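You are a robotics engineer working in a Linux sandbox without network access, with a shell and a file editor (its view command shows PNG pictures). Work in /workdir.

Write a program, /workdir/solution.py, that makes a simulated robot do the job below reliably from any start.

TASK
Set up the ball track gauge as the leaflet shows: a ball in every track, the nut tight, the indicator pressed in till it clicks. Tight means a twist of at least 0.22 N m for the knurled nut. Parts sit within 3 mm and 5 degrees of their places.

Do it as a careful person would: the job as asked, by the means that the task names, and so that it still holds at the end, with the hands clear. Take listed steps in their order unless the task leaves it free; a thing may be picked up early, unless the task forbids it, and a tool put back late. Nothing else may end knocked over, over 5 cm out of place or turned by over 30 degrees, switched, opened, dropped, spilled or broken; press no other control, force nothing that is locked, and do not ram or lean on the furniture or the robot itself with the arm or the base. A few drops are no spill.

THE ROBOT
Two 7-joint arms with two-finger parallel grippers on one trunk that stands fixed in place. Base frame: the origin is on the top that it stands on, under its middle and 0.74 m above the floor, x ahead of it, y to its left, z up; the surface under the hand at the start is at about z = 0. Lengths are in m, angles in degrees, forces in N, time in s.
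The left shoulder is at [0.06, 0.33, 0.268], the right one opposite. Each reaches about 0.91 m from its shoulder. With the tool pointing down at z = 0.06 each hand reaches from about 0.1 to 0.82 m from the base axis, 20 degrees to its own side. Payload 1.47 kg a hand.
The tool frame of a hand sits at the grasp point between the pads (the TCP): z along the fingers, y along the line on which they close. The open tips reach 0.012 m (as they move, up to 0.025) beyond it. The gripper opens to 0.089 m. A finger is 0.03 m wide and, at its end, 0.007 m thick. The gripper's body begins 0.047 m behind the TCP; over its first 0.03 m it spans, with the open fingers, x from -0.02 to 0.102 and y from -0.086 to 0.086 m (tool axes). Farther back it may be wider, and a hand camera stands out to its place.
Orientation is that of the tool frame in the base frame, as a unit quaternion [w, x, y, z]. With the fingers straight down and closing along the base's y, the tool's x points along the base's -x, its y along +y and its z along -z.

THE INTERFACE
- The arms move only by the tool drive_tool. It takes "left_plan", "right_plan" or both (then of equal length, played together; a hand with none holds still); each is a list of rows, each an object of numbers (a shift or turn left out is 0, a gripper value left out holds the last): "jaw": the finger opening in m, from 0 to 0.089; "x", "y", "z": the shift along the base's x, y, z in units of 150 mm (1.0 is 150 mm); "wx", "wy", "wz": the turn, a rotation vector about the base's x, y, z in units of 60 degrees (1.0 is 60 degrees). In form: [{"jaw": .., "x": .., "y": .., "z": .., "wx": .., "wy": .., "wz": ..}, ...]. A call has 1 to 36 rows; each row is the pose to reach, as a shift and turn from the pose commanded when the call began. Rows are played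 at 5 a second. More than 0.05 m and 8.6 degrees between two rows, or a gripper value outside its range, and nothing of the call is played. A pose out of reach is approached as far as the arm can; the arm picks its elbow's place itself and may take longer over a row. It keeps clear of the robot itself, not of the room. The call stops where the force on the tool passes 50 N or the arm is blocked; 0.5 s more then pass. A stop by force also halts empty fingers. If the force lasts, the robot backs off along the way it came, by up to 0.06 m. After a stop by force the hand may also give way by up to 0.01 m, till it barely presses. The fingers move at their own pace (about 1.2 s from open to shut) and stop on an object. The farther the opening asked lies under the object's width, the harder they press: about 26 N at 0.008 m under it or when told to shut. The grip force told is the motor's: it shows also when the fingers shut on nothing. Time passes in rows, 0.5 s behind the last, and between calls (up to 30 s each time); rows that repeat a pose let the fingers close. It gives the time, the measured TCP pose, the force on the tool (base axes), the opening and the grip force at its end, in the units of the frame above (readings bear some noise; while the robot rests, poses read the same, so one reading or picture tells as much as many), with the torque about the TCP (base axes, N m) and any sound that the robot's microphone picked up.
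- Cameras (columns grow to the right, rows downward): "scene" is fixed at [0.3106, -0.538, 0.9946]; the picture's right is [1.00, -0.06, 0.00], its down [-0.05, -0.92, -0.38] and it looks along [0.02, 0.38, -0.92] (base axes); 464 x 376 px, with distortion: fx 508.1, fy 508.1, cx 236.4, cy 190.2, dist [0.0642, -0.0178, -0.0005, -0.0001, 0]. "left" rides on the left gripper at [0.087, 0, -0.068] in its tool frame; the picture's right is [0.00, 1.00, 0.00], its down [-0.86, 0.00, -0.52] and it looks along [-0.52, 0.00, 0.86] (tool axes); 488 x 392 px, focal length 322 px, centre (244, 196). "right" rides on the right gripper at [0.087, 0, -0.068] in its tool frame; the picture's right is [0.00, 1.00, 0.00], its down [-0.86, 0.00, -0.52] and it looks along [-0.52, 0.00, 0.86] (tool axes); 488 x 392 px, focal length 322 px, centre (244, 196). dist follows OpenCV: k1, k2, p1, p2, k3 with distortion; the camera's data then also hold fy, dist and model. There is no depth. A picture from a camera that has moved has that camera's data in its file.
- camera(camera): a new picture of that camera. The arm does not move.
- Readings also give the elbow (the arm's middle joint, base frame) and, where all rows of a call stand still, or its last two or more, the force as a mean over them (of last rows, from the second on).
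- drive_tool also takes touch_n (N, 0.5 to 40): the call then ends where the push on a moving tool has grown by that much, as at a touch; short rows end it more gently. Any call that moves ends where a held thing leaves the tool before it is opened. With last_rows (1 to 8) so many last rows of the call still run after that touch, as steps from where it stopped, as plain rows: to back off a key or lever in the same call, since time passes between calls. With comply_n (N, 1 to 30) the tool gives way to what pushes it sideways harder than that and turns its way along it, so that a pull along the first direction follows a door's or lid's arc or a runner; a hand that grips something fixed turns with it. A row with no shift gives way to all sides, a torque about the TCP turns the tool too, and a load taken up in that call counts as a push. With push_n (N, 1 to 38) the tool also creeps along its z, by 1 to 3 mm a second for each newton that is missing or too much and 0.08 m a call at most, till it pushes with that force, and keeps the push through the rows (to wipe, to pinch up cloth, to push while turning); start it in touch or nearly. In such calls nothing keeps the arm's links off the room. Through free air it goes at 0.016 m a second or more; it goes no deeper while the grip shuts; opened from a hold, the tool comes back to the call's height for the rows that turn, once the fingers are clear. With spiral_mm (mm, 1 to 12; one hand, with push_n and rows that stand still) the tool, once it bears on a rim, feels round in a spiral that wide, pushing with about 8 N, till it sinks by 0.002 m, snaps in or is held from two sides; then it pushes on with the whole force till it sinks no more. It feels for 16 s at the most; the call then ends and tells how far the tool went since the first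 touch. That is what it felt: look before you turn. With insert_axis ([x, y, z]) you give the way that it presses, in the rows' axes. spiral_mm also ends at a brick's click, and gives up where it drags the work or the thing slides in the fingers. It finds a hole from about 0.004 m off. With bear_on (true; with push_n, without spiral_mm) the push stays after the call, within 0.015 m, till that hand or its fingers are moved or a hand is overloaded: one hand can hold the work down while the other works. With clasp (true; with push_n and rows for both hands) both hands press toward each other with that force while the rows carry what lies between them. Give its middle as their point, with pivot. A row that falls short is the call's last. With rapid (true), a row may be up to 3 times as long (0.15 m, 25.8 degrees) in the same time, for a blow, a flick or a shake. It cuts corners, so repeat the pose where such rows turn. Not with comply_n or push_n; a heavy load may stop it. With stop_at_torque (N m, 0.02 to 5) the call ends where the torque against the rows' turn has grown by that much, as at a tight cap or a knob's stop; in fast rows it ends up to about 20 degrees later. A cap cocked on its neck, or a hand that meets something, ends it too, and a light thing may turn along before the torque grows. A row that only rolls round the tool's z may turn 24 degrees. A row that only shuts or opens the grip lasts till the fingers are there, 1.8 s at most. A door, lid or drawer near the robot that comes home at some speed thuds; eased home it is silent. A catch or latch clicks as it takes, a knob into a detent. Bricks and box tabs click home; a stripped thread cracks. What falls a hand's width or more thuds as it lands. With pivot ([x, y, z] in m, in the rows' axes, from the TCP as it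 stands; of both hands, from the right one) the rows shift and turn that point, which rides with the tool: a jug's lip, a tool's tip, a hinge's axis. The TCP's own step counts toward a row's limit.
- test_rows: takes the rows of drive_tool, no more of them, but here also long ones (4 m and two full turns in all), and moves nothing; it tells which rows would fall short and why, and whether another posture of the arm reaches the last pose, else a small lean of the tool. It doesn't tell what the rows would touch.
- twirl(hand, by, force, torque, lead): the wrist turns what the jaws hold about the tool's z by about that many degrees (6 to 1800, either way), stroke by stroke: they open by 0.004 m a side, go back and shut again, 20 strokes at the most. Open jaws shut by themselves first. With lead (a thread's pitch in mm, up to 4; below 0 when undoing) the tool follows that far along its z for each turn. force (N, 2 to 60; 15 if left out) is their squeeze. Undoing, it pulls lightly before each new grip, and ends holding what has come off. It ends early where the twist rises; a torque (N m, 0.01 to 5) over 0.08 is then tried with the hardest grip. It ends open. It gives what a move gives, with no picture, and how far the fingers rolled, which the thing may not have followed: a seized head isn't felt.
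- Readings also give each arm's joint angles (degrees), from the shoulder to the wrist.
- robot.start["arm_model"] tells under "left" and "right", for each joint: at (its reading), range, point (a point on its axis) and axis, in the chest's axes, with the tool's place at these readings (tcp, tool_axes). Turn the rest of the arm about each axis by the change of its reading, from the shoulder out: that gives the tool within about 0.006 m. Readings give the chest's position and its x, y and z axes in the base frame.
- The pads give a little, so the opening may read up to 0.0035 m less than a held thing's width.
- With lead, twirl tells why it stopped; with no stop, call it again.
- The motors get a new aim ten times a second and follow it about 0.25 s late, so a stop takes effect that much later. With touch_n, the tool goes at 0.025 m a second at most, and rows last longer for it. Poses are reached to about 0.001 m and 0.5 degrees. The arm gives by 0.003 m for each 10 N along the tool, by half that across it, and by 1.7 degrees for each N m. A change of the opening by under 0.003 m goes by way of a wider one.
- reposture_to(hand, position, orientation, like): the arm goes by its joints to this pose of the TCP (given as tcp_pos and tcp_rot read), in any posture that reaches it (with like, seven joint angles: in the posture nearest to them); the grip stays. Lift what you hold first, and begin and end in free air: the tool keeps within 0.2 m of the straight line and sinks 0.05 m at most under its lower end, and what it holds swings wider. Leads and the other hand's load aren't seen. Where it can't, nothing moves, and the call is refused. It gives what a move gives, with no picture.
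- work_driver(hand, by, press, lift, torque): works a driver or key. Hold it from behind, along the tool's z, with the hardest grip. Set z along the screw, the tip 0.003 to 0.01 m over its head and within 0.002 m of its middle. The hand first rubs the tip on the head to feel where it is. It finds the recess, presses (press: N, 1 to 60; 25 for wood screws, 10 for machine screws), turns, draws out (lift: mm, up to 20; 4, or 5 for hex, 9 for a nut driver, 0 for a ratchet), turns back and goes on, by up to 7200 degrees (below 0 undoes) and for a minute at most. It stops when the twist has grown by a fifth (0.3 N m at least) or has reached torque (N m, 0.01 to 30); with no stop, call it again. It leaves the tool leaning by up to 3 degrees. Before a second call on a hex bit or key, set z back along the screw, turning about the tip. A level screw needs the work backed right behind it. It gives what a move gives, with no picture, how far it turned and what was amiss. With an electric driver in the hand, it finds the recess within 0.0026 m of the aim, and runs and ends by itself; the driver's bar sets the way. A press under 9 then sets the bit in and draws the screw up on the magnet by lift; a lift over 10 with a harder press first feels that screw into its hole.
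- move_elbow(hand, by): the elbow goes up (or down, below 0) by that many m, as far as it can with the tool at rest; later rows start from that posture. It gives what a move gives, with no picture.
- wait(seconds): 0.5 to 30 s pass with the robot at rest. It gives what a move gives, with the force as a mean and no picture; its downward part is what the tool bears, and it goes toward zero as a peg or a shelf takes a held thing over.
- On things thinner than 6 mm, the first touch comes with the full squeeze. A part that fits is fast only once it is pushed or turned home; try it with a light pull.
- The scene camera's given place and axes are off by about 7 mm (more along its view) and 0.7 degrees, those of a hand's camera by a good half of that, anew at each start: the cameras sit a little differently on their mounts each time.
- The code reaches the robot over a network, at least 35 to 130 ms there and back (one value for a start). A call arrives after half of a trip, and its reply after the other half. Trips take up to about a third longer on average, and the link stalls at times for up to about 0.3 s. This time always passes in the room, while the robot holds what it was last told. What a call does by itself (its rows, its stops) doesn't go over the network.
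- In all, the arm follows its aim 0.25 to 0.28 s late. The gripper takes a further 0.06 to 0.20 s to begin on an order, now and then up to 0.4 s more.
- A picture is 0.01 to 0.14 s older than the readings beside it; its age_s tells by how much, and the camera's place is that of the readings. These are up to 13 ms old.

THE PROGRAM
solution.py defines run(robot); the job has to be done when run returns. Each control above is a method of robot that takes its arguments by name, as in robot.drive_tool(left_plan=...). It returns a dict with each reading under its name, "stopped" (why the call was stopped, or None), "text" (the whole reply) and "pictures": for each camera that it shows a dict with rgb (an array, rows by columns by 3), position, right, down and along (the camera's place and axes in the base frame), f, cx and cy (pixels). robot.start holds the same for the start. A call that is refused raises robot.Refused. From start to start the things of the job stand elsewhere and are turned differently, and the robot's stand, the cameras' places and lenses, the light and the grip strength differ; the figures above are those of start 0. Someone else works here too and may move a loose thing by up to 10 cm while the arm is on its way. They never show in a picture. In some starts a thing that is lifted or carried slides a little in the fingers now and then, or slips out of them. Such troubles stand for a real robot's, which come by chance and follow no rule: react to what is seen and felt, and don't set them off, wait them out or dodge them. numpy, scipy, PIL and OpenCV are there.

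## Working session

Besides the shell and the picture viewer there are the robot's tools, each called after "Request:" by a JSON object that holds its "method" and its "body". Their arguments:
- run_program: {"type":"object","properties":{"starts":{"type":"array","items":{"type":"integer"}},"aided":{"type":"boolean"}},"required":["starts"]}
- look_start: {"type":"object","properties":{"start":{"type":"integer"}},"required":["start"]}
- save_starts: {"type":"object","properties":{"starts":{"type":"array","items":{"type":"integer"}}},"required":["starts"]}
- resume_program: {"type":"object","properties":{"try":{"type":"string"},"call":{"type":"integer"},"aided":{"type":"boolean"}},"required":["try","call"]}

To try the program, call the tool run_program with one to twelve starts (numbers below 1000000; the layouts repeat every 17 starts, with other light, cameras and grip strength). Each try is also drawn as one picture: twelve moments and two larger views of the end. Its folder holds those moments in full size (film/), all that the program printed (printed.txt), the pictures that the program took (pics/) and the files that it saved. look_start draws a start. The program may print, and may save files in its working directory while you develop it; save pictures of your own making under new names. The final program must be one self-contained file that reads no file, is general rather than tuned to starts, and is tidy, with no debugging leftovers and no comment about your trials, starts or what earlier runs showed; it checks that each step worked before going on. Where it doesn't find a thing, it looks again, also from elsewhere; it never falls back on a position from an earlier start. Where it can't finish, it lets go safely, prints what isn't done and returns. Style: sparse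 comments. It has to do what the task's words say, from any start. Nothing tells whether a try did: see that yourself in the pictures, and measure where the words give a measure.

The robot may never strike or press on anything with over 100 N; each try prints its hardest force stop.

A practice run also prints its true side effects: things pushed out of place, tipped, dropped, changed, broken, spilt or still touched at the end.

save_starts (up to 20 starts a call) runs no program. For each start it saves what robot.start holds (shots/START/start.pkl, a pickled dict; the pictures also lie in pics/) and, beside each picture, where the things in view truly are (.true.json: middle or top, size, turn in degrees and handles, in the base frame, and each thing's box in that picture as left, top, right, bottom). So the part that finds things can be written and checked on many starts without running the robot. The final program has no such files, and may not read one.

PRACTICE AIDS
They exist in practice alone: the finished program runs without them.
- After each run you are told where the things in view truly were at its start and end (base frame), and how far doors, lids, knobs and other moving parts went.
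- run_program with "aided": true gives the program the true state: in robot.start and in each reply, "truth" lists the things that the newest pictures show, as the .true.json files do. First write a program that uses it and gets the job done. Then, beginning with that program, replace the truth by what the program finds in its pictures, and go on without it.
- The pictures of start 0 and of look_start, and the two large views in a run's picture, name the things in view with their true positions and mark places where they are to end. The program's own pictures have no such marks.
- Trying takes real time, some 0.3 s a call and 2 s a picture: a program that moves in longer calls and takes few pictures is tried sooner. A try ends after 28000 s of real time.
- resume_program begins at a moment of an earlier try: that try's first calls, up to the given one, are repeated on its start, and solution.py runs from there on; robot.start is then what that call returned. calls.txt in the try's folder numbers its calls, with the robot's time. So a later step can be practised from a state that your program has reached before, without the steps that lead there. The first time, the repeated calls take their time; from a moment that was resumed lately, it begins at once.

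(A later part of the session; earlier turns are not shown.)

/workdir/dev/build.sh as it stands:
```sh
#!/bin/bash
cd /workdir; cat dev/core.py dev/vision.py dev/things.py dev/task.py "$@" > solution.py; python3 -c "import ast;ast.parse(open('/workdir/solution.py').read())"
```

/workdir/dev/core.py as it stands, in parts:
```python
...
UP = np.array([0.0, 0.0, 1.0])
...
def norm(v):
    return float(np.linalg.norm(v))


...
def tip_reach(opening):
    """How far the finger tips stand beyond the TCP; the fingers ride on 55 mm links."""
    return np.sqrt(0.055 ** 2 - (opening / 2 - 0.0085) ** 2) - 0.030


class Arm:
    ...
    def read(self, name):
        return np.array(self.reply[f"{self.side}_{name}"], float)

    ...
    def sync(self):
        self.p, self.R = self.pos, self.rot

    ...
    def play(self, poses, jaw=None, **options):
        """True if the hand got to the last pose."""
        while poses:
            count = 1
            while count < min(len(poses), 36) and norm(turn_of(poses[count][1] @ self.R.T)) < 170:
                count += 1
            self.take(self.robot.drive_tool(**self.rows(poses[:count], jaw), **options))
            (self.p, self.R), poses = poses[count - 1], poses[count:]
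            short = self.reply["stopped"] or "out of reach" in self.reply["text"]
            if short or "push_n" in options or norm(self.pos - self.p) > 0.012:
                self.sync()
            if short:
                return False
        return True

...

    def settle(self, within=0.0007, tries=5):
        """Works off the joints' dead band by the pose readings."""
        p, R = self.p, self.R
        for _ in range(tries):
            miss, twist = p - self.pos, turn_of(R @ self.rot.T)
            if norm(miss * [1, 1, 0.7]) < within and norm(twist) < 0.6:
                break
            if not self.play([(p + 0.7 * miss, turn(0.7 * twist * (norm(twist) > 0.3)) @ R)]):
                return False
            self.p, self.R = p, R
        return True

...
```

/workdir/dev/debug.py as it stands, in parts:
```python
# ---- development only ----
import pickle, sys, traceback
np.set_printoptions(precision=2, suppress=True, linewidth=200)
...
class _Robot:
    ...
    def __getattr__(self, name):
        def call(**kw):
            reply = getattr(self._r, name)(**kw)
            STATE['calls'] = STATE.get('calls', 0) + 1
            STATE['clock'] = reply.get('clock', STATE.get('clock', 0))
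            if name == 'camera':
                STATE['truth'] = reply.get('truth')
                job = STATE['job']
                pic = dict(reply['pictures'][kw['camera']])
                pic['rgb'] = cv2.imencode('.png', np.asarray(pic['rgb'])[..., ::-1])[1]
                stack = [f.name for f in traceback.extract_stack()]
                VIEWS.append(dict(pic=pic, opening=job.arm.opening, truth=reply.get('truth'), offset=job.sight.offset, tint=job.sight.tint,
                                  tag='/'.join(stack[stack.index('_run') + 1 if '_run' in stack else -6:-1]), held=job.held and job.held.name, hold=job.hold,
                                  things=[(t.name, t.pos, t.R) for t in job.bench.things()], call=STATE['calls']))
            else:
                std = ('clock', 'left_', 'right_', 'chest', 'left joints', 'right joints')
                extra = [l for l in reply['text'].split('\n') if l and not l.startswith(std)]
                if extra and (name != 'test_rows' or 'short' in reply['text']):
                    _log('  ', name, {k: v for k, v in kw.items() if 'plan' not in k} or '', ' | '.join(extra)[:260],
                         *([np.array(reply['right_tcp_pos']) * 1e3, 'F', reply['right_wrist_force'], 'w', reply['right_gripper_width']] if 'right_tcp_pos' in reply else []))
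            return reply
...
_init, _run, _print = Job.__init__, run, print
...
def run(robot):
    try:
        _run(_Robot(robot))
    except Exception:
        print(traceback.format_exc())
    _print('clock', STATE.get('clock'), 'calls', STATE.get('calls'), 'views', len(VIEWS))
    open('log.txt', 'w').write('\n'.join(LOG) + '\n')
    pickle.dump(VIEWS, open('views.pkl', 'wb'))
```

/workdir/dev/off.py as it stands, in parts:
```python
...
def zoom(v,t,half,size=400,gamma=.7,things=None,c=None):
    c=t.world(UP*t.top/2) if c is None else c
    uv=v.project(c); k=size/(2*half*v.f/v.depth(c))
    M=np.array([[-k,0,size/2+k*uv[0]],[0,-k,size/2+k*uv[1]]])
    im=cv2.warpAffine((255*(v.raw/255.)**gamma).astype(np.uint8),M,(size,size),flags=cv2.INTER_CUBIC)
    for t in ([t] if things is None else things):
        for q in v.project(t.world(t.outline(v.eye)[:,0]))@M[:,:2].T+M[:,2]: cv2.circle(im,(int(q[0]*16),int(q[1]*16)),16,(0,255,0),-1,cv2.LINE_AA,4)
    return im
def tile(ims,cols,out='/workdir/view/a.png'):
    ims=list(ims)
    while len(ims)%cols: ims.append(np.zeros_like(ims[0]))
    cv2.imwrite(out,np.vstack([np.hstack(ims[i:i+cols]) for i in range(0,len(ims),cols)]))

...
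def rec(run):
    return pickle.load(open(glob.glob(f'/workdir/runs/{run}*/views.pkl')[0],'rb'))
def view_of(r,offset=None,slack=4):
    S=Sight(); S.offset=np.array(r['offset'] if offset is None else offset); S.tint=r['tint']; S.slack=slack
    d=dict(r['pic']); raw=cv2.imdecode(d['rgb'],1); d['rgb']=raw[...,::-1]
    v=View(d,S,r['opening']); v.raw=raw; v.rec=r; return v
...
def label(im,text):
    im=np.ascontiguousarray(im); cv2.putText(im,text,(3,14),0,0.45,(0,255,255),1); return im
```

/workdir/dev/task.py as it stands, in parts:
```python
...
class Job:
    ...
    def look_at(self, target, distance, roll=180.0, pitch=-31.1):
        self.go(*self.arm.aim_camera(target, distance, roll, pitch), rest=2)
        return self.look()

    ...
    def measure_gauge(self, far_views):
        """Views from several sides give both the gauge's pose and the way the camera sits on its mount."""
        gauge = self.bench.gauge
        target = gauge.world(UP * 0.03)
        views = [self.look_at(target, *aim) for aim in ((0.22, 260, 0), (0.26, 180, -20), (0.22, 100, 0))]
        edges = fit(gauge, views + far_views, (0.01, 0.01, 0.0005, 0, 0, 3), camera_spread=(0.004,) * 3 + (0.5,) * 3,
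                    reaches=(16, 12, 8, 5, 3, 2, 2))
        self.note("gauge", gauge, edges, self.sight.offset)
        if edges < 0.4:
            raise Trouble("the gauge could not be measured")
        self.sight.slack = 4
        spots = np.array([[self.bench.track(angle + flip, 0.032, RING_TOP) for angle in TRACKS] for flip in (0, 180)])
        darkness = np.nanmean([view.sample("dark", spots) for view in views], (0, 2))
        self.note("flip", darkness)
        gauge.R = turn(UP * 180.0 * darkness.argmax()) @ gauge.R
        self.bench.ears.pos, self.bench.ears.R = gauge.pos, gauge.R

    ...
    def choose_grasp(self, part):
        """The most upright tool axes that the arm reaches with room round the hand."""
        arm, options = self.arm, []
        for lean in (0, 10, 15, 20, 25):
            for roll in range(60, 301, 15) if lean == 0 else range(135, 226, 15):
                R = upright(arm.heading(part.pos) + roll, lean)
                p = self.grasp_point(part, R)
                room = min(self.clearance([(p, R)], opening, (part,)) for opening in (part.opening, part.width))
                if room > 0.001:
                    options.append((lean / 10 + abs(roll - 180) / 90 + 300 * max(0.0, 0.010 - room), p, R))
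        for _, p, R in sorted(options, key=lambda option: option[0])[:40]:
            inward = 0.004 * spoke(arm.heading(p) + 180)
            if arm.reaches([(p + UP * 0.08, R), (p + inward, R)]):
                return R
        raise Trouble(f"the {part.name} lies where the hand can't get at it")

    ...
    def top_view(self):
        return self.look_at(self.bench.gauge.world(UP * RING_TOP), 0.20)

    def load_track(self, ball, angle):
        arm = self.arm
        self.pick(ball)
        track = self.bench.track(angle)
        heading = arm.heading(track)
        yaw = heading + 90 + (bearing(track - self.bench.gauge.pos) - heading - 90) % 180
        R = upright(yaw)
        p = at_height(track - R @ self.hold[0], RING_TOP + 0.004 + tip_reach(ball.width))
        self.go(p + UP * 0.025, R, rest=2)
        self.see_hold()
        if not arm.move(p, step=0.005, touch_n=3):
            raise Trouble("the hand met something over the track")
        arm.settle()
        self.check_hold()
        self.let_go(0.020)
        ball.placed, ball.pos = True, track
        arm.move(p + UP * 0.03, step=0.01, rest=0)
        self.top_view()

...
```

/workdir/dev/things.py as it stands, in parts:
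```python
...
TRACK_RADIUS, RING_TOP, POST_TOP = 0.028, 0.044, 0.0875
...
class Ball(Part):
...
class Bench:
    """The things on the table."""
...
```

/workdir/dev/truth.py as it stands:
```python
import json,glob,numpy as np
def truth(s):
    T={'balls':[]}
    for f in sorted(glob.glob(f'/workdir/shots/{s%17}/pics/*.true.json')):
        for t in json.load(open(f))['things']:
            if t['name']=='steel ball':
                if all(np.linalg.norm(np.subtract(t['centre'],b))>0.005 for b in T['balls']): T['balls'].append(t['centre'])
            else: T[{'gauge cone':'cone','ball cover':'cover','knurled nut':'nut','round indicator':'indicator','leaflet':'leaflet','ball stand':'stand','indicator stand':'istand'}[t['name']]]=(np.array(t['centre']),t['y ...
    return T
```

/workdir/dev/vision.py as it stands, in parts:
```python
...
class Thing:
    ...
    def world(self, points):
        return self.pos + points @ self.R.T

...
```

```bash
cd /workdir && python3 - <<'E'
s=open('dev/task.py').read()
s=s.replace("(0.01, 0.01, 0.0005, 0, 0, 3)","(0.01, 0.01, 0, 0, 0, 3)")
s=s.replace("RING_TOP + 0.004 + tip_reach(ball.width)","0.0505 + tip_reach(ball.width)")
s=s.replace("return self.look_at(self.bench.gauge.world(UP * RING_TOP), 0.20)","return self.look_at(self.bench.gauge.world(UP * RING_TOP), 0.20, pitch=-12)")
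s=s.replace("        for lean in (0, 10, 15, 20, 25):\n","        for lean in (0, 10, 15, 20, 25)[norm((part.pos - arm.base)[:2]) < 0.17:]:\n")
s=s.replace("((0.22, 260, 0), (0.26, 180, -20), (0.22, 100, 0))","((0.26, 180, -12), (0.22, 105, 0), (0.22, 255, 0))")
open('dev/task.py','w').write(s)
s=open('dev/core.py').read()
s=s.replace('''            short = self.reply["stopped"] or "out of reach" in self.reply["text"]
            if short or "push_n" in options or norm(self.pos - self.p) > 0.012:
                self.sync()
            if short:
                return False
''','''            clipped, miss = "out of reach" in self.reply["text"], norm(self.pos - self.p)
            if self.reply["stopped"] or clipped or miss > 0.012 or "push_n" in options:
                self.sync()
            if self.reply["stopped"] or (clipped and miss > 0.004):
                return False
''').replace("within=0.0007, tries=5","within=0.001, tries=3")
open('dev/core.py','w').write(s)
s=open('dev/debug.py').read()
s=s.replace("' | '.join(extra)[:260]","' | '.join(extra).replace('the commanded pose is now the measured one','').replace(' (1 is at the shoulder)','').replace('the right tool went since the first touch','went').replace('right hand','')[:110 if name == 'test_rows' else 200]").replace("{k: v for k, v in kw.items() if 'plan' not in k} or ''","','.join(f'{k}={v}' for k, v in kw.items() if 'plan' not in k and k not in ('insert_axis', 'hand'))")
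s=s.replace("    _print('clock'","    _print('cpu %.0f' % time.process_time(), 'clock'").replace("import pickle, sys,","import pickle, time, sys,")
open('dev/debug.py','w').write(s)
E
dev/build.sh dev/debug.py
```

```text
(no output)
```

Request:
{"method": "run_program", "body": {"starts": [4,13,1], "aided": true}}

```text
start 4: the program ran to its end; ended at 447 s after 183 calls; force stops 0; side effects: none; picture: runs/014_start4/film.png
truly, at the start (base frame, m): steel ball middle [0.337, -0.35, 0.025], turned -111.0 degrees; steel ball middle [0.376, -0.365, 0.025], turned -111.0 degrees; steel ball middle [0.416, -0.38, 0.025], turned -111.0 degrees; steel ball middle [0.352, -0.31, 0.025], turned -111.0 degrees; steel ball middle [0.392, -0.325, 0.025], turned -111.0 degrees; steel ball middle [0.431, -0.341, 0.025], turned -111.0 degrees; ball cover middle [0.174, 0.083, 0.011], turned -157.0 degrees; knurled nut middle [0.153, -0.082, 0.008], turned -172.0 degrees; round indicator middle [0.433, -0.22, 0.031], turned -17.0 degrees; leaflet middle [0.571, -0.011, 0.133], turned -47.0 degrees; indicator stand middle [0.433, -0.22, 0.013], turned -17.0 degrees; ball stand middle [0.384, -0.345, 0.01], turned -21.0 degrees
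truly, at the end (base frame, m): gauge cone middle [0.323, -0.154, 0.041], turned -109.0 degrees; steel ball middle [0.34, -0.176, 0.04], turned -168.0 degrees; steel ball middle [0.334, -0.127, 0.04], turned -75.0 degrees; steel ball middle [0.319, -0.181, 0.04], turned -20.0 degrees; steel ball middle [0.301, -0.136, 0.04], turned -168.0 degrees; steel ball middle [0.349, -0.143, 0.04], turned -93.0 degrees; ball cover middle [0.323, -0.154, 0.058], turned 162.0 degrees; knurled nut middle [0.323, -0.153, 0.077], turned -121.0 degrees; round indicator middle [0.323, -0.153, 0.093], turned 1.0 degrees; indicator stand middle [0.433, -0.22, 0.013], turned -17.0 degrees; ball stand middle [0.384, -0.344, 0.01], turned -21.0 degrees; leaflet middle [0.571, -0.011, 0.133], turned -47.0 degrees
cpu 41 clock 447.2 calls 183 views 53

start 13: the program ran to its end; ended at 500 s after 244 calls; force stops 0; side effects: none; picture: runs/014_start13/film.png
truly, at the start (base frame, m): gauge cone middle [0.215, -0.045, 0.023], turned 168.0 degrees; steel ball middle [0.174, -0.321, 0.025], turned -174.0 degrees; steel ball middle [0.178, -0.362, 0.025], turned -174.0 degrees; steel ball middle [0.183, -0.404, 0.025], turned -174.0 degrees; steel ball middle [0.216, -0.316, 0.025], turned -174.0 degrees; steel ball middle [0.22, -0.358, 0.025], turned -174.0 degrees; steel ball middle [0.225, -0.4, 0.025], turned -174.0 degrees; ball cover middle [0.181, 0.081, 0.011], turned 154.0 degrees; knurled nut middle [0.095, 0.064, 0.008], turned 149.0 degrees; round indicator middle [0.408, -0.384, 0.031], turned -90.0 degrees; leaflet middle [0.52, -0.115, 0.133], turned -88.0 degrees
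truly, at the end (base frame, m): gauge cone middle [0.27, -0.187, 0.041], turned 141.0 degrees; steel ball middle [0.263, -0.226, 0.051], turned -94.0 degrees; steel ball middle [0.248, -0.17, 0.04], turned -178.0 degrees; steel ball middle [0.296, -0.176, 0.04], turned -64.0 degrees; steel ball middle [0.266, -0.159, 0.04], turned -42.0 degrees; steel ball middle [0.296, -0.198, 0.04], turned -142.0 degrees; ball cover middle [0.27, -0.186, 0.058], turned 114.0 degrees; knurled nut middle [0.27, -0.187, 0.077], turned -169.0 degrees; round indicator middle [0.27, -0.187, 0.093], turned -50.0 degrees; ball stand middle [0.199, -0.36, 0.01], turned -84.0 degrees; leaflet middle [0.52, -0.115, 0.133], turned -88.0 degrees; indicator stand middle [0.408, -0.384, 0.013], turned -90.0 degrees
the cone slipped out of the fingers; trying again
the cone isn't quite where it was seen; trying again
the ball isn't between the fingers; trying again
the ball isn't between the fingers; trying again
the ball isn't between the fingers; trying again
the indicator slipped out of the fingers; trying again
the indicator isn't quite where it was seen; trying again
cpu 44 clock 500.3 calls 244 views 69

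start 1: the program ran to its end; ended at 298 s after 175 calls; force stops 0; side effects: bg nut is still touched; picture: runs/014_start1/film.png
truly, at the start (base frame, m): gauge cone middle [0.116, -0.079, 0.023], turned -133.0 degrees; steel ball middle [0.336, -0.38, 0.025], turned -152.0 degrees; steel ball middle [0.356, -0.417, 0.025], turned -152.0 degrees; steel ball middle [0.353, -0.323, 0.025], turned -152.0 degrees; steel ball middle [0.373, -0.36, 0.025], turned -152.0 degrees; steel ball middle [0.393, -0.397, 0.025], turned -152.0 degrees; ball cover middle [0.126, 0.086, 0.011], turned -142.0 degrees; knurled nut middle [0.072, -0.169, 0.008], turned -108.0 degrees; round indicator middle [0.487, -0.278, 0.031], turned -52.0 degrees; leaflet middle [0.551, 0.015, 0.133], turned -38.0 degrees; ball stand middle [0.355, -0.37, 0.01], turned -62.0 degrees; indicator stand middle [0.487, -0.278, 0.013], turned -52.0 degrees
truly, at the end (base frame, m): gauge cone middle [0.324, -0.154, 0.041], turned 178.0 degrees; steel ball middle [0.34, -0.176, 0.04], turned 176.0 degrees; steel ball middle [0.334, -0.127, 0.04], turned -78.0 degrees; steel ball middle [0.319, -0.181, 0.04], turned -53.0 degrees; steel ball middle [0.301, -0.136, 0.04], turned 118.0 degrees; steel ball middle [0.349, -0.143, 0.04], turned -166.0 degrees; ball cover middle [0.323, -0.154, 0.058], turned 174.0 degrees; knurled nut middle [0.323, -0.153, 0.081], turned -156.0 degrees; round indicator middle [0.487, -0.278, 0.031], turned -52.0 degrees; indicator stand middle [0.487, -0.278, 0.013], turned -52.0 degrees; ball stand middle [0.355, -0.37, 0.01], turned -62.0 degrees; leaflet middle [0.551, 0.015, 0.133], turned -38.0 degrees
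the ball isn't between the fingers; trying again
the ball isn't between the fingers; trying again
the ball isn't between the fingers; trying again
Not done: the nut did not go down the post
cpu 41 clock 297.6 calls 175 views 54
```

```bash
cd /workdir; tail -n +8 runs/014_start13/log.txt | grep -v "miss\|hold ball" | cut -c1-260
```

```text
  56.7 c14 v5 gauge gauge [ 270.6 -187.1    0. ] 0.91 [-0.   -0.    0.   -0.14 -0.08 -0.22]
  56.7 c14 v5 flip [-12.09  -8.78]
  60.5 c17 v6 spot cone [215.3 -45.9   0. ] err[ 0.3 -0.9 -1.3] 0.77 0.77
  63.5 c19 v7 spot cone [215.3 -46.2   0. ] err[ 0.3 -1.2 -1.3] 0.71 0.69
  69.2 c23 v7    drive_tool  stopped in row 3 (): the held thing left the tool;  [215.4 -44.9 101.8] F [-0.4, 0.8, 0.4] w 0.00
  69.2 c23 v7 PRINT the cone slipped out of the fingers; trying again
  70.7 c26 v8 spot cone [208.6 -42.5   0. ] err[ 0.6 -0.5 -1.3] 0.77 0.78
  70.7 c26 v8 PRINT the cone isn't quite where it was seen; trying again
  72.5 c29 v9 spot cone [208.5 -42.6   0. ] err[ 0.5 -0.6 -1.3] 0.77 0.81
  77.0 c33 v10 spot cone [208.3 -42.9   0. ] err[ 0.3 -0.9 -1.3] 0.71 0.71
  84.3 c38 v11 hold cone [ 272.7 -186.8  102. ] err[ 0.3 -0.9 -0.3] 0.69 [ 0.58 -0.11 -0.65] [ 0.    0.96 -0.  ]
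  97.5 c40 v11    drive_tool push_n=10,spiral_mm=3 went: [-0.0009, 0.0001, -0.0004] | stopped in row 2 (): it sank and bears again, or is held from two sides;  [ 269.3 -187.1   74.5] F [1.2, -0.3, -3.3] w 0.02
  97.5 c40 v11 inserted cone [ 269.4 -187.4   17.5] err[ -2.7  -1.3 -84.8] [-1.21 -0.28 -0.5 ] 
  97.5 c41 v12 hold cone [ 269.9 -187.8   17.9] err[-0.4 -0.8 -1.4] 0.53 [-0.26 -0.05 -0.06] [ 0.    0.51 -0.  ]
 100.5 c44 v13 verify cone [ 269.7 -187.6   18. ] err[-0.3 -0.6 -1.3] 0.67 [-0.88 -0.47  0.01]
 108.7 c49 v15 spot ball stand [ 200.3 -360.5    0. ] err[ 1.3 -0.5 -4. ] 0.68 0.92
 112.0 c51 v16 spot ball stand [ 200.3 -360.9    0. ] err[ 1.3 -0.9 -4. ] 0.61 0.65
 133.2 c64 v19 spot ball stand [ 200.4 -360.1    0. ] err[ 1.4 -0.1 -4. ] 0.69 0.72
 137.2 c67 v20 spot ball stand [ 201.6 -363.8    0. ] err[ 2.6 -3.8 -4.1] 0.66 0.31
 138.6 c69 v21 spot ball stand [ 201.9 -362.9   -0. ] err[ 2.9 -2.9 -4.1] 0.66 0.36
 158.7 c82 v24 spot ball stand [ 200.  -361.1    0. ] err[ 1.  -1.1 -4. ] 0.74 0.92
 162.7 c85 v25 spot ball stand [ 206.1 -361.7    0. ] err[ 7.1 -1.7 -4. ] 0.70 0.26
 165.2 c88 v26 spot ball stand [ 199.8 -360.6    0. ] err[ 0.8 -0.6 -4. ] 0.66 0.85
 167.7 c91 v27 spot ball stand [ 199.8 -360.5    0. ] err[ 0.8 -0.5 -4. ] 0.69 0.77
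 190.5 c104 v30 spot ball stand [ 200.4 -360.8    0. ] err[ 1.4 -0.8 -4. ] 0.72 0.87
 194.5 c107 v31 spot ball stand [ 201.7 -363.     0. ] err[ 2.7 -3.  -4.1] 0.66 0.20
 194.5 c107 v31 PRINT the ball isn't between the fingers; trying again
 196.7 c110 v32 spot ball stand [ 200.5 -361.     0. ] err[ 1.5 -1.  -4. ] 0.73 0.96
 199.9 c112 v33 spot ball stand [ 199.8 -363.1    0. ] err[ 0.8 -3.1 -4.1] 0.66 0.22
 199.9 c112 v33 PRINT the ball isn't between the fingers; trying again
 202.2 c115 v34 spot ball stand [ 200.3 -361.     0. ] err[ 1.3 -1.  -4. ] 0.72 0.89
 206.2 c118 v35 spot ball stand [ 200.1 -362.4    0. ] err[ 1.1 -2.4 -4.1] 0.66 0.24
 206.2 c118 v35 PRINT the ball isn't between the fingers; trying again
 208.5 c121 v36 spot ball stand [ 200.4 -360.9    0. ] err[ 1.4 -0.9 -4. ] 0.75 0.86
 211.7 c123 v37 spot ball stand [ 199.3 -362.4    0. ] err[ 0.3 -2.4 -4.1] 0.66 0.27
 232.7 c137 v40 spot ball stand [ 200.3 -359.9    0. ] err[ 1.3  0.1 -4. ] 0.71 0.95
 236.2 c139 v41 spot ball stand [ 200.  -359.9    0. ] err[ 1.   0.1 -4. ] 0.56 0.56
 251.8 c151 v43    test_rows   would fall short: row 13 (row 13: joint 2, 4 at its end; short by 0.01 m and 0.0 degrees; another posture of 
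 251.8 c152 v43    test_rows   would fall short: row 14, 15 (row 14: the arm would meet the robot's body; short by 0.003 m and 0.0 degrees; 
 251.8 c153 v43    test_rows   would fall short: row 11 (row 11: joint 2, 4 at its end; short by 0.014 m and 0.0 degrees; no clear posture r
 251.8 c154 v43    test_rows   would fall short: row 8, 9 (row 8: the arm would meet the robot's body; short by 0.003 m and 0.0 degrees; no 
 251.8 c155 v43    test_rows   would fall short: row 17 (row 17: joint 2, 4 at its end; short by 0.024 m and 0.0 degrees; no clear posture r
 251.8 c156 v43    test_rows   would fall short: row 11 (row 11: joint 2, 4 at its end; short by 0.028 m and 0.0 degrees; another posture of
 251.8 c157 v43    test_rows   would fall short: row 18, 19 (row 18: joint 2, 4 at its end; short by 0.01 m and 0.0 degrees; another posture
 255.8 c160 v44 spot ball stand [ 200.2 -359.6    0. ] err[ 1.2  0.4 -4. ] 0.70 0.81
 259.0 c162 v45 spot ball stand [ 204.1 -359.5    0. ] err[ 5.1  0.5 -4. ] 0.62 0.30
 262.2 c166 v46 spot ball stand [ 201.4 -360.1    0. ] err[ 2.4 -0.1 -4. ] 0.60 0.71
 263.8 c168 v47 spot ball stand [ 205.2 -359.4    0. ] err[ 6.2  0.6 -4. ] 0.62 0.31
 284.4 c182 v50 spot cover [182.2  82.1   0. ] err[ 1.2  1.1 -0.5] 0.77 0.50
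 288.4 c184 v51 spot cover [182.4  82.6   0. ] err[ 1.4  1.6 -0.5] 0.73 0.39
 296.8 c189 v52 hold cover [ 269.9 -188.4   99.3] err[ 0.9  0.5 -1.2] 0.59 [-0.87 -0.07  1.14] [-0.    0.47 -0.  ]
 306.8 c191 v52    drive_tool push_n=8,spiral_mm=3 went: [0.0, 0.0018, 0.0] | stopped in row 2 (): it sank and bears again, or is held from two sides;  [ 270.4 -185.3   77.5] F [0.0, -0.6, 0.7] w 0.03
 306.8 c191 v52 inserted cover [ 270.6 -185.3   47.7] err[  1.6   3.7 -52.8] [0.05 1.77 0.2 ] 
 306.8 c192 v53 hold cover [ 272.7 -184.4   48.2] err[2.  1.2 0.7] 0.54 [ 1.43 -0.29 -0.5 ] [0.   4.53 0.  ]
 309.9 c195 v54 verify cover [ 270.2 -186.4   47.7] err[ 0.2 -0.4  0.2] 0.49 [-0.42  0.73  0.23]
 314.7 c198 v55 spot nut [95.8 64.6  0. ] err[0.8 0.6 0. ] 0.77 0.71
 319.9 c200 v56 spot nut [95.7 65.1  0. ] err[0.7 1.1 0. ] 0.74 0.57
 328.2 c205 v57 hold nut [ 269.7 -187.7  100.8] err[ 1.5  0.2 -0.2] 0.70 [-0.74 -0.21  0.48] [-0.    1.75  0.  ]
 337.5 c208 v57    drive_tool push_n=8,spiral_mm=3 went: [0.0, -0.0002, -0.0003] | stopped in row 2 (): it sank and bears again, or is held from two sides;  [ 269.5 -187.4  102.3] F [0.1, -0.3, 0.8] w 0.03
 337.5 c208 v57 inserted nut [ 270.7 -186.6   73.2] err[  2.7   1.4 -27.8] [0.16 0.51 0.21] 
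 337.5 c209 v58 hold nut [ 271.3 -187.1   72.4] err[ 1.1 -0.2 -0.6] 0.72 [-0.68 -0.04  0.46] [-0.    1.51  0.  ]
 391.8 c210 v58    twirl by=900,force=15,torque=0.3,lead=1.0 fingers rolled: 900.0 | strokes: 6 [ 270.1 -186.8   99.7] F [0.1, -0.1, -0.8] w 0.05
 391.8 c210 v58 twirl None 900.00 [ 270.1 -186.8   99.7] [ 0.02  0.   -0.03]
 462.7 c211 v58    twirl by=900,force=15,torque=0.3,lead=1.0 fingers rolled: 810.0 | strokes: 7 | stopped: the twist at the wrist rose to the torque asked for [ 270.4 -187.2   98.4] F [-1.7, 0.0, -0.1] w 0.05
 462.7 c211 v58 twirl the twist at the wrist rose to the torque asked for 810.00 [ 270.4 -187.2   98.4] [ 0.   -0.01  0.  ]
 465.1 c214 v59 verify nut [ 270.  -187.4   66.6] err[-0.  -0.4 -2.4] 0.75 [-0.61 -0.27 -2.4 ]
 468.3 c217 v60 spot indicator [ 409.2 -383.9   14. ] err[ 1.2  0.1 -0.5] 0.62 0.76
 471.1 c219 v61 spot indicator [ 409.8 -384.    14. ] err[ 1.8 -0.  -0.5] 0.49 0.46
 477.0 c223 v61    drive_tool  stopped in row 3 (): the held thing left the tool;  [ 409.2 -383.4   99.9] F [-0.3, 0.7, -0.6] w 0.00
 477.0 c223 v61 PRINT the indicator slipped out of the fingers; trying again
 478.6 c226 v62 spot indicator [ 409.2 -384.1   14. ] err[ 1.2 -0.1 -0.5] 0.62 0.80
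 478.6 c226 v62 PRINT the indicator isn't quite where it was seen; trying again
 480.5 c229 v63 spot indicator [ 409.2 -384.    14. ] err[ 1.2 -0.  -0.5] 0.65 0.80
 483.4 c231 v64 spot indicator [ 409.3 -384.3   14. ] err[ 1.3 -0.3 -0.5] 0.48 0.48
 491.6 c236 v65 hold indicator [ 268.5 -189.    98.6] err[-1.6 -1.1 -2.9] 0.82 [-3.88 -0.07  2.73] [ 0.    0.15 -0.  ]
 495.8 c238 v65    drive_tool push_n=6,spiral_mm=3 went: [-0.0002, 0.0001, -0.0008] | heard: snap | stopped in row 2 (): it sank and bears again, or is held from two sides;  [ 271.  -186.2  118.1] F [0.7, 0.9, 0.0] w 0.04
 495.8 c238 v65 inserted indicator [ 271.1 -186.2   75.9] err[  1.1   1.8 -25.6] [ 0.48  0.9  -0.6 ] heard: snap
 495.8 c239 v66 hold indicator [ 271.1 -187.    74.9] err[ 0.3 -0.5 -1.6] 0.74 [-1.   -0.03  1.01] [-0.    3.35 -0.  ]
 498.7 c242 v67 verify indicator [ 269.4 -188.    73.6] err[-0.6 -1.  -2.9] 0.92 [-1.15 -0.88 -2.87]
```

```bash
cd /workdir && tail -n 32 runs/014_start1/log.txt | cut -c1-230; grep -i "cover\|nut\|indic\|twirl" runs/014_start4/log.txt | tail -n 22 | cut -c1-230
cat > dev/m9.py <<'E'
exec(open('/workdir/dev/off.py').read())
ims=[]
for run,ids in (('014_start13',(14,18,23,29,39,43,49,68)),('014_start4',(11,15,19,23,27,31,35,52))):
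    R=rec(run)
    for i in ids:
        r=R[i]; v=view_of(r); g=Bench().gauge; _,g.pos,g.R=r['things'][0]
        ims.append(label(zoom(v,g,.052,360,things=[]),f"{run} {i} {r['tag'].split('/')[-3]}"))
tile(ims,4)
E
python3 dev/m9.py
```

```text
 247.0 c148 v44    drive_tool  head pan, tilt: [-10.8, 63.6] [128.   88.9  91.7] F [0.3, -0.6, -0.2] w 0.06
 247.0 c149 v45 spot cover [125.4  88.    0. ] err[-0.6  2.  -0.5] 0.77 0.58
 250.8 c150 v45    drive_tool touch_n=4 head pan, tilt: [-10.8, 63.6] [125.4  88.2  29.9] F [-0.8, 0.1, -0.8] w 0.06
 250.8 c151 v46 spot cover [125.6  88.1   0. ] err[-0.4  2.1 -0.5] 0.73 0.47
 250.8 c151 v46 miss [-0.04  0.17  0.06]
 252.3 c152 v46    drive_tool  head pan, tilt: [-10.8, 63.6] [125.4  88.3  30.2] F [0.3, 0.7, 1.2] w 0.03
 253.3 c153 v46    drive_tool  head pan, tilt: [-10.8, 63.6] [125.3  88.3  30.2] F [1.6, 0.8, 1.0] w 0.03
 254.7 c154 v46    drive_tool  head pan, tilt: [-10.8, 63.6] [124.9  87.8  49.6] F [-0.7, 0.0, -0.7] w 0.03
 259.1 c155 v46    drive_tool  head pan, tilt: [-10.8, 63.6] [ 322.5 -152.4  132. ] F [0.6, -0.9, -0.3] w 0.03
 259.1 c156 v47 hold cover [ 321.9 -152.3  100.9] err[ 0.8  1.7 -0.6] 0.69 [-0.81  0.16  0.76] [-0.    0.38 -0.  ]
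 260.2 c157 v47    drive_tool  head pan, tilt: [-10.8, 63.6] [ 322.5 -152.4  123.6] F [0.1, -0.1, -0.8] w 0.03
 268.9 c158 v47    drive_tool push_n=8,spiral_mm=3 went: [0.0008, -0.0011, -0.0004] | head pan, tilt: [-10.8, 63.6] | stopped in row 2 (): it sank and bears again, or is held from two sides;  [ 324.7 -153.1   77.5] F [0.6, 0.9, 0.
 268.9 c158 v47 inserted cover [ 324.6 -153.1   47.3] err[  3.6   0.8 -54.2] [ 1.87 -0.67 -0.2 ] 
 268.9 c159 v48 hold cover [ 323.4 -152.6   46.6] err[-0.1  1.  -0.9] 0.57 [-0.96  0.1   0.62] [-0.    3.68  0.  ]
 270.3 c160 v48    drive_tool  head pan, tilt: [-10.8, 63.6] [ 324.7 -153.2   77.4] F [-0.1, -0.4, 0.5] w 0.05
 271.9 c161 v48    drive_tool  head pan, tilt: [-10.8, 63.6] [ 324.8 -153.5  116.9] F [-0.5, 0.8, -0.2] w 0.05
 271.9 c162 v49 verify cover [ 323.5 -152.8   47.9] err[0.5 1.2 0.4] 0.58 [ 0.73 -0.3   0.37]
 277.0 c164 v49    drive_tool  head pan, tilt: [-10.8, 63.6] [  76.3 -164.4   90.9] F [0.7, 0.1, -0.3] w 0.06
 277.0 c165 v50 spot nut [  71.3 -167.     0. ] err[-0.7  2.   0. ] 0.77 0.69
 281.0 c166 v50    drive_tool touch_n=4 head pan, tilt: [-10.8, 63.6] [  71.5 -163.7   31.2] F [-0.6, -0.2, 0.8] w 0.06
 281.0 c167 v51 spot nut [  71.1 -166.9    0. ] err[-0.9  2.1  0. ] 0.76 0.70
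 281.0 c167 v51 miss [-0.1  -0.05 -0.4 ]
 282.6 c168 v51    drive_tool  head pan, tilt: [-10.8, 63.6] [  71.6 -163.7   31.2] F [0.4, -0.5, -0.1] w 0.03
 283.6 c169 v51    drive_tool  head pan, tilt: [-10.8, 63.6] [  71.6 -163.7   31.2] F [-0.1, 0.0, -0.1] w 0.03
 285.1 c170 v51    drive_tool  head pan, tilt: [-10.8, 63.6] [  71.7 -163.9   51.2] F [-1.0, 0.1, -1.3] w 0.03
 289.1 c171 v51    drive_tool  head pan, tilt: [-10.8, 63.6] [ 325.8 -151.4  133.2] F [-0.3, 0.4, -0.6] w 0.03
 289.1 c172 v52 hold nut [ 323.  -152.2  102.5] err[0.8 1.7 0.5] 0.81 [-0.05  0.08 -0.72] [-0.    1.66  0.  ]
 290.3 c173 v52    drive_tool  head pan, tilt: [-10.8, 63.6] [ 325.6 -150.5  124.1] F [-0.1, -0.1, -0.3] w 0.03
 297.6 c174 v52    drive_tool push_n=8,spiral_mm=3 went: [0.0002, -0.0001, -0.0007] | head pan, tilt: [-10.8, 63.6] | stopped in row 2 (): it sank and bears again, or is held from two sides;  [ 327.5 -150.7  103.8] F [0.9, 1.1, 0.
 297.6 c174 v52 inserted nut [ 324.5 -152.4   72.6] err[  2.6   1.6 -29.4] [ 1.8   0.06 -0.38] 
 297.6 c175 v53 hold nut [ 328.4 -148.8   76.5] err[5.4 4.1 3.5] 0.60 [ 4.24  0.22 -4.63] [0.   1.18 0.  ]
 297.6 c175 v53 PRINT Not done: the nut did not go down the post
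 243.2 c132 v37 spot cover [174.1  84.5   0. ] err[ 0.1  1.5 -0.5] 0.77 0.59
 247.8 c135 v38 spot cover [174.3  84.9   0. ] err[ 0.3  1.9 -0.5] 0.73 0.49
 256.2 c140 v39 hold cover [ 321.9 -151.4  102. ] err[ 0.8  1.5 -0.5] 0.68 [-0.98 -0.01  0.31] [0.   0.91 0.  ]
 266.8 c142 v39 inserted cover [ 325.1 -152.9   47.4] err[  4.2   0.1 -55.1] [ 2.1  -0.41 -0.1 ] 
 266.8 c143 v40 hold cover [ 324.2 -152.2   47.8] err[0.8 1.5 0.3] 0.47 [-1.05 -0.26 -0.64] [-0.    2.54 -0.  ]
 269.8 c146 v41 verify cover [ 323.6 -152.6   47.9] err[0.6 1.4 0.4] 0.63 [ 0.54 -0.13  0.42]
 274.0 c149 v42 spot nut [152.7 -80.5   0. ] err[-0.3  1.5  0. ] 0.77 0.88
 277.9 c151 v43 spot nut [153.2 -80.3   0. ] err[0.2 1.7 0. ] 0.77 0.75
 285.4 c156 v44 hold nut [ 320.9 -153.3   99.5] err[-1.2  0.7 -1.5] 0.61 [-2.27  0.07  1.49] [-0.    0.66  0.  ]
 294.9 c158 v44 inserted nut [ 324.1 -152.5   72.8] err[  2.1   1.5 -28.2] [ 1.07  0.01 -0.2 ] 
 294.9 c159 v45 hold nut [ 323.4 -151.8   73.1] err[0.2 1.  0.1] 0.65 [-0.54  0.03 -0.28] [-0.    1.85 -0.  ]
 349.2 c160 v45    twirl by=900,force=15,torque=0.3,lead=1.0 fingers rolled: 900.0 | strokes: 6 [ 323.4 -153.3   99.9] F [0.6, -1.2, 0.4] w 0.05
 349.2 c160 v45 twirl None 900.00 [ 323.4 -153.3   99.9] [ 0.01  0.01 -0.02]
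 420.9 c161 v45    twirl by=900,force=15,torque=0.3,lead=1.0 fingers rolled: 787.0 | strokes: 7 | stopped: the twist at the wrist rose to the torque asked for [ 323.3 -153.6   96.7] F [-0.1, 0.0, 0.4] w 0.05
 420.9 c161 v45 twirl the twist at the wrist rose to the torque asked for 787.00 [ 323.3 -153.6   96.7] [0.03 0.02 0.  ]
 423.8 c164 v46 verify nut [ 322.5 -152.4   67.3] err[-0.5  0.6 -1.7] 0.80 [-0.56  0.06 -1.71]
 426.3 c167 v47 spot indicator [ 433.7 -219.2   14. ] err[ 0.7  0.8 -0.5] 0.75 0.75
 430.1 c170 v48 spot indicator [ 434.2 -219.    14. ] err[ 1.2  1.  -0.5] 0.61 0.53
 437.7 c175 v49 hold indicator [ 322.1 -152.6  101.2] err[-0.6  0.9 -1.3] 0.70 [-0.95  0.22  0.79] [-0.    3.51  0.  ]
 442.5 c177 v49 inserted indicator [ 324.1 -152.6   75.8] err[  2.2   1.3 -26.7] [ 1.04 -0.11 -0.7 ] heard: snap
 442.5 c178 v50 hold indicator [ 321.2 -153.4   73.6] err[-1.7 -0.5 -2.9] 0.84 [-3.27  0.11  2.13] [-0.    0.08  0.  ]
 445.6 c181 v51 verify indicator [ 322.  -153.2   73.4] err[-1.  -0.2 -3.1] 0.89 [-1.08 -0.75 -3.14]
```

View /workdir/view/a.png

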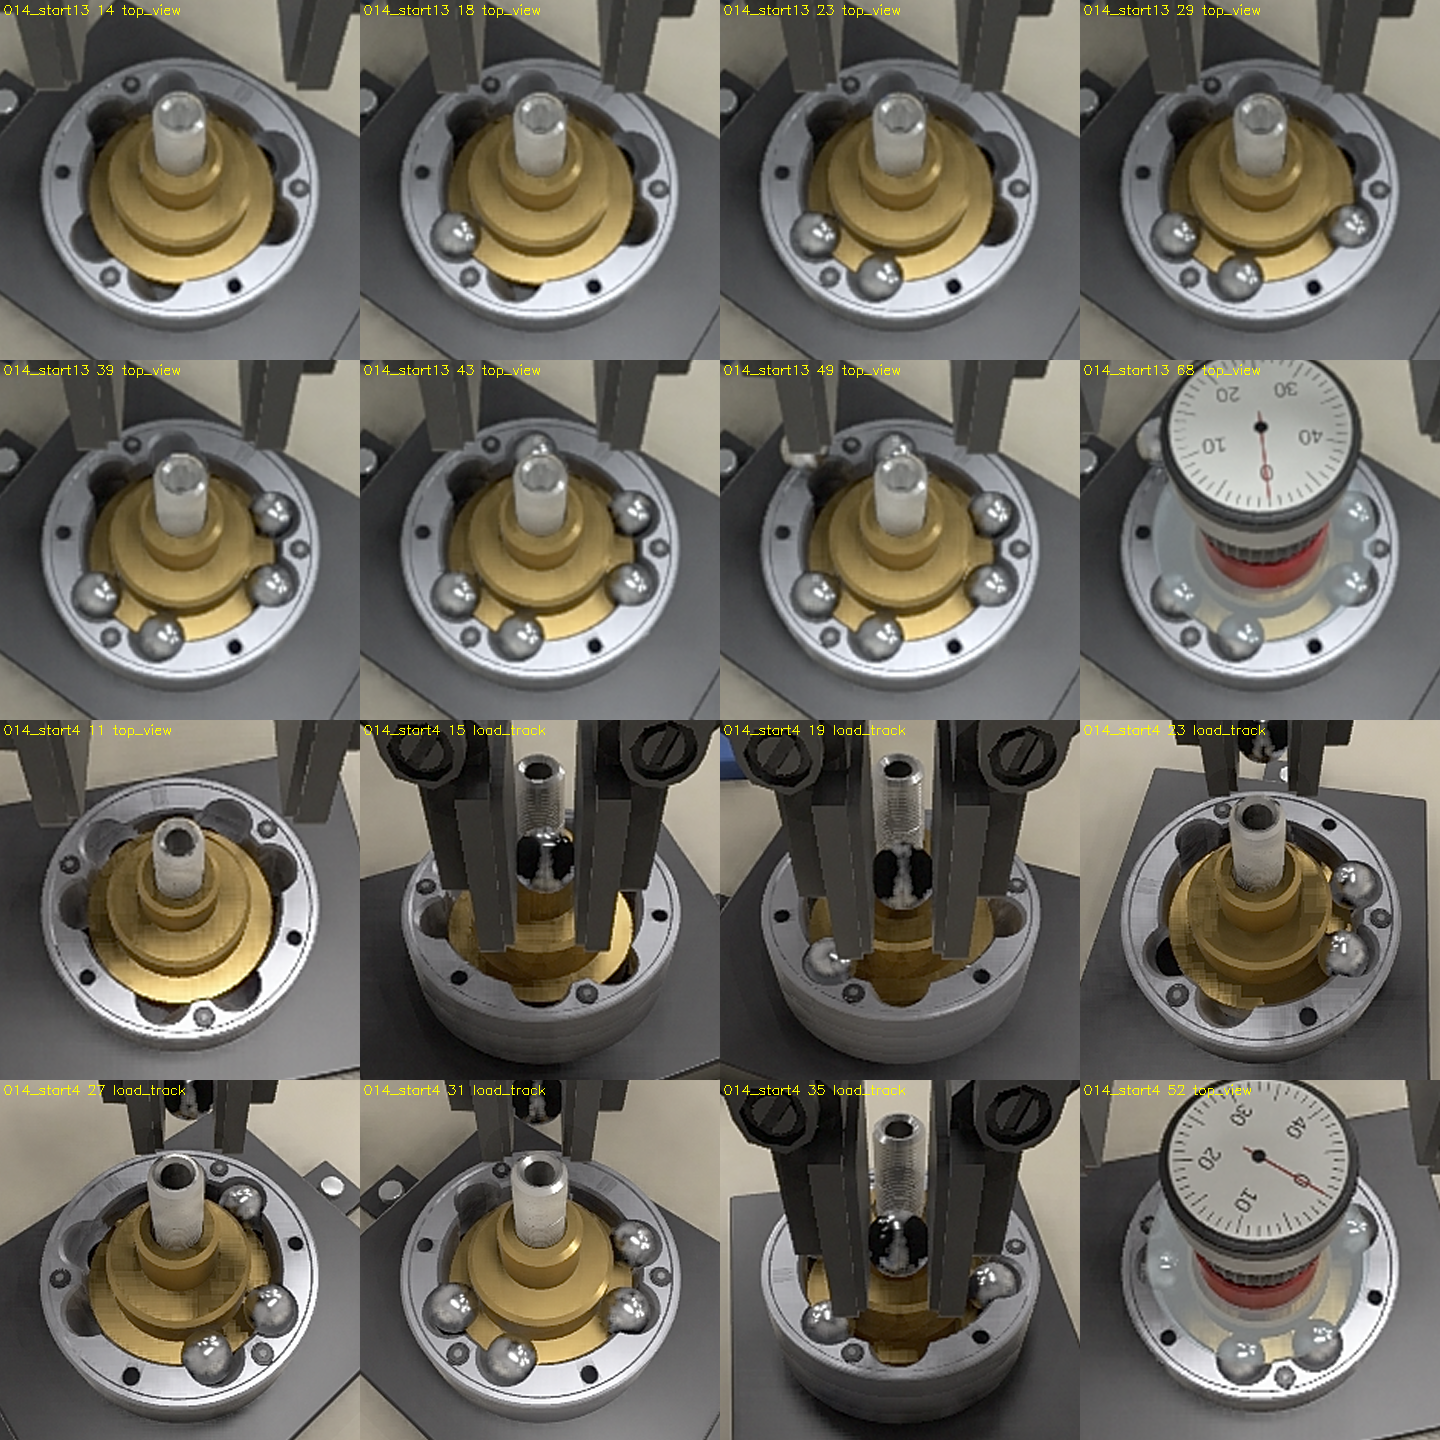

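```bash
cd /workdir && cat > dev/m9.py <<'E'
exec(open('/workdir/dev/off.py').read())
ims=[]
R=rec('014_start4'); B=Bench()
for i,n in ((38,'cover'),(39,'cover'),(41,'cover'),(43,'nut'),(45,'nut'),(46,'nut'),(48,'indicator'),(49,'indicator'),(51,'indicator'),(13,'ball'),(14,'ball'),(18,'ball')):
    r=R[i]; v=view_of(r); t=Ball() if n=='ball' else getattr(B,n)
    c=[(p,Rm) for k,p,Rm in r['things'] if k==n]; t.pos,t.R=min(c,key=lambda c:norm((c[0]-v.tool_p)[:2]))
    ims.append(label(zoom(v,t,.036 if n=='cover' else .027 if n!='ball' else .02,480,gamma=.55),f"{i} {n}"))
tile(ims,3); im=cv2.imread('view/a.png'); cv2.imwrite('view/a.png',cv2.resize(im,None,fx=.85,fy=.85,interpolation=cv2.INTER_AREA))
E
python3 dev/m9.py
```

```text
(no output)
```

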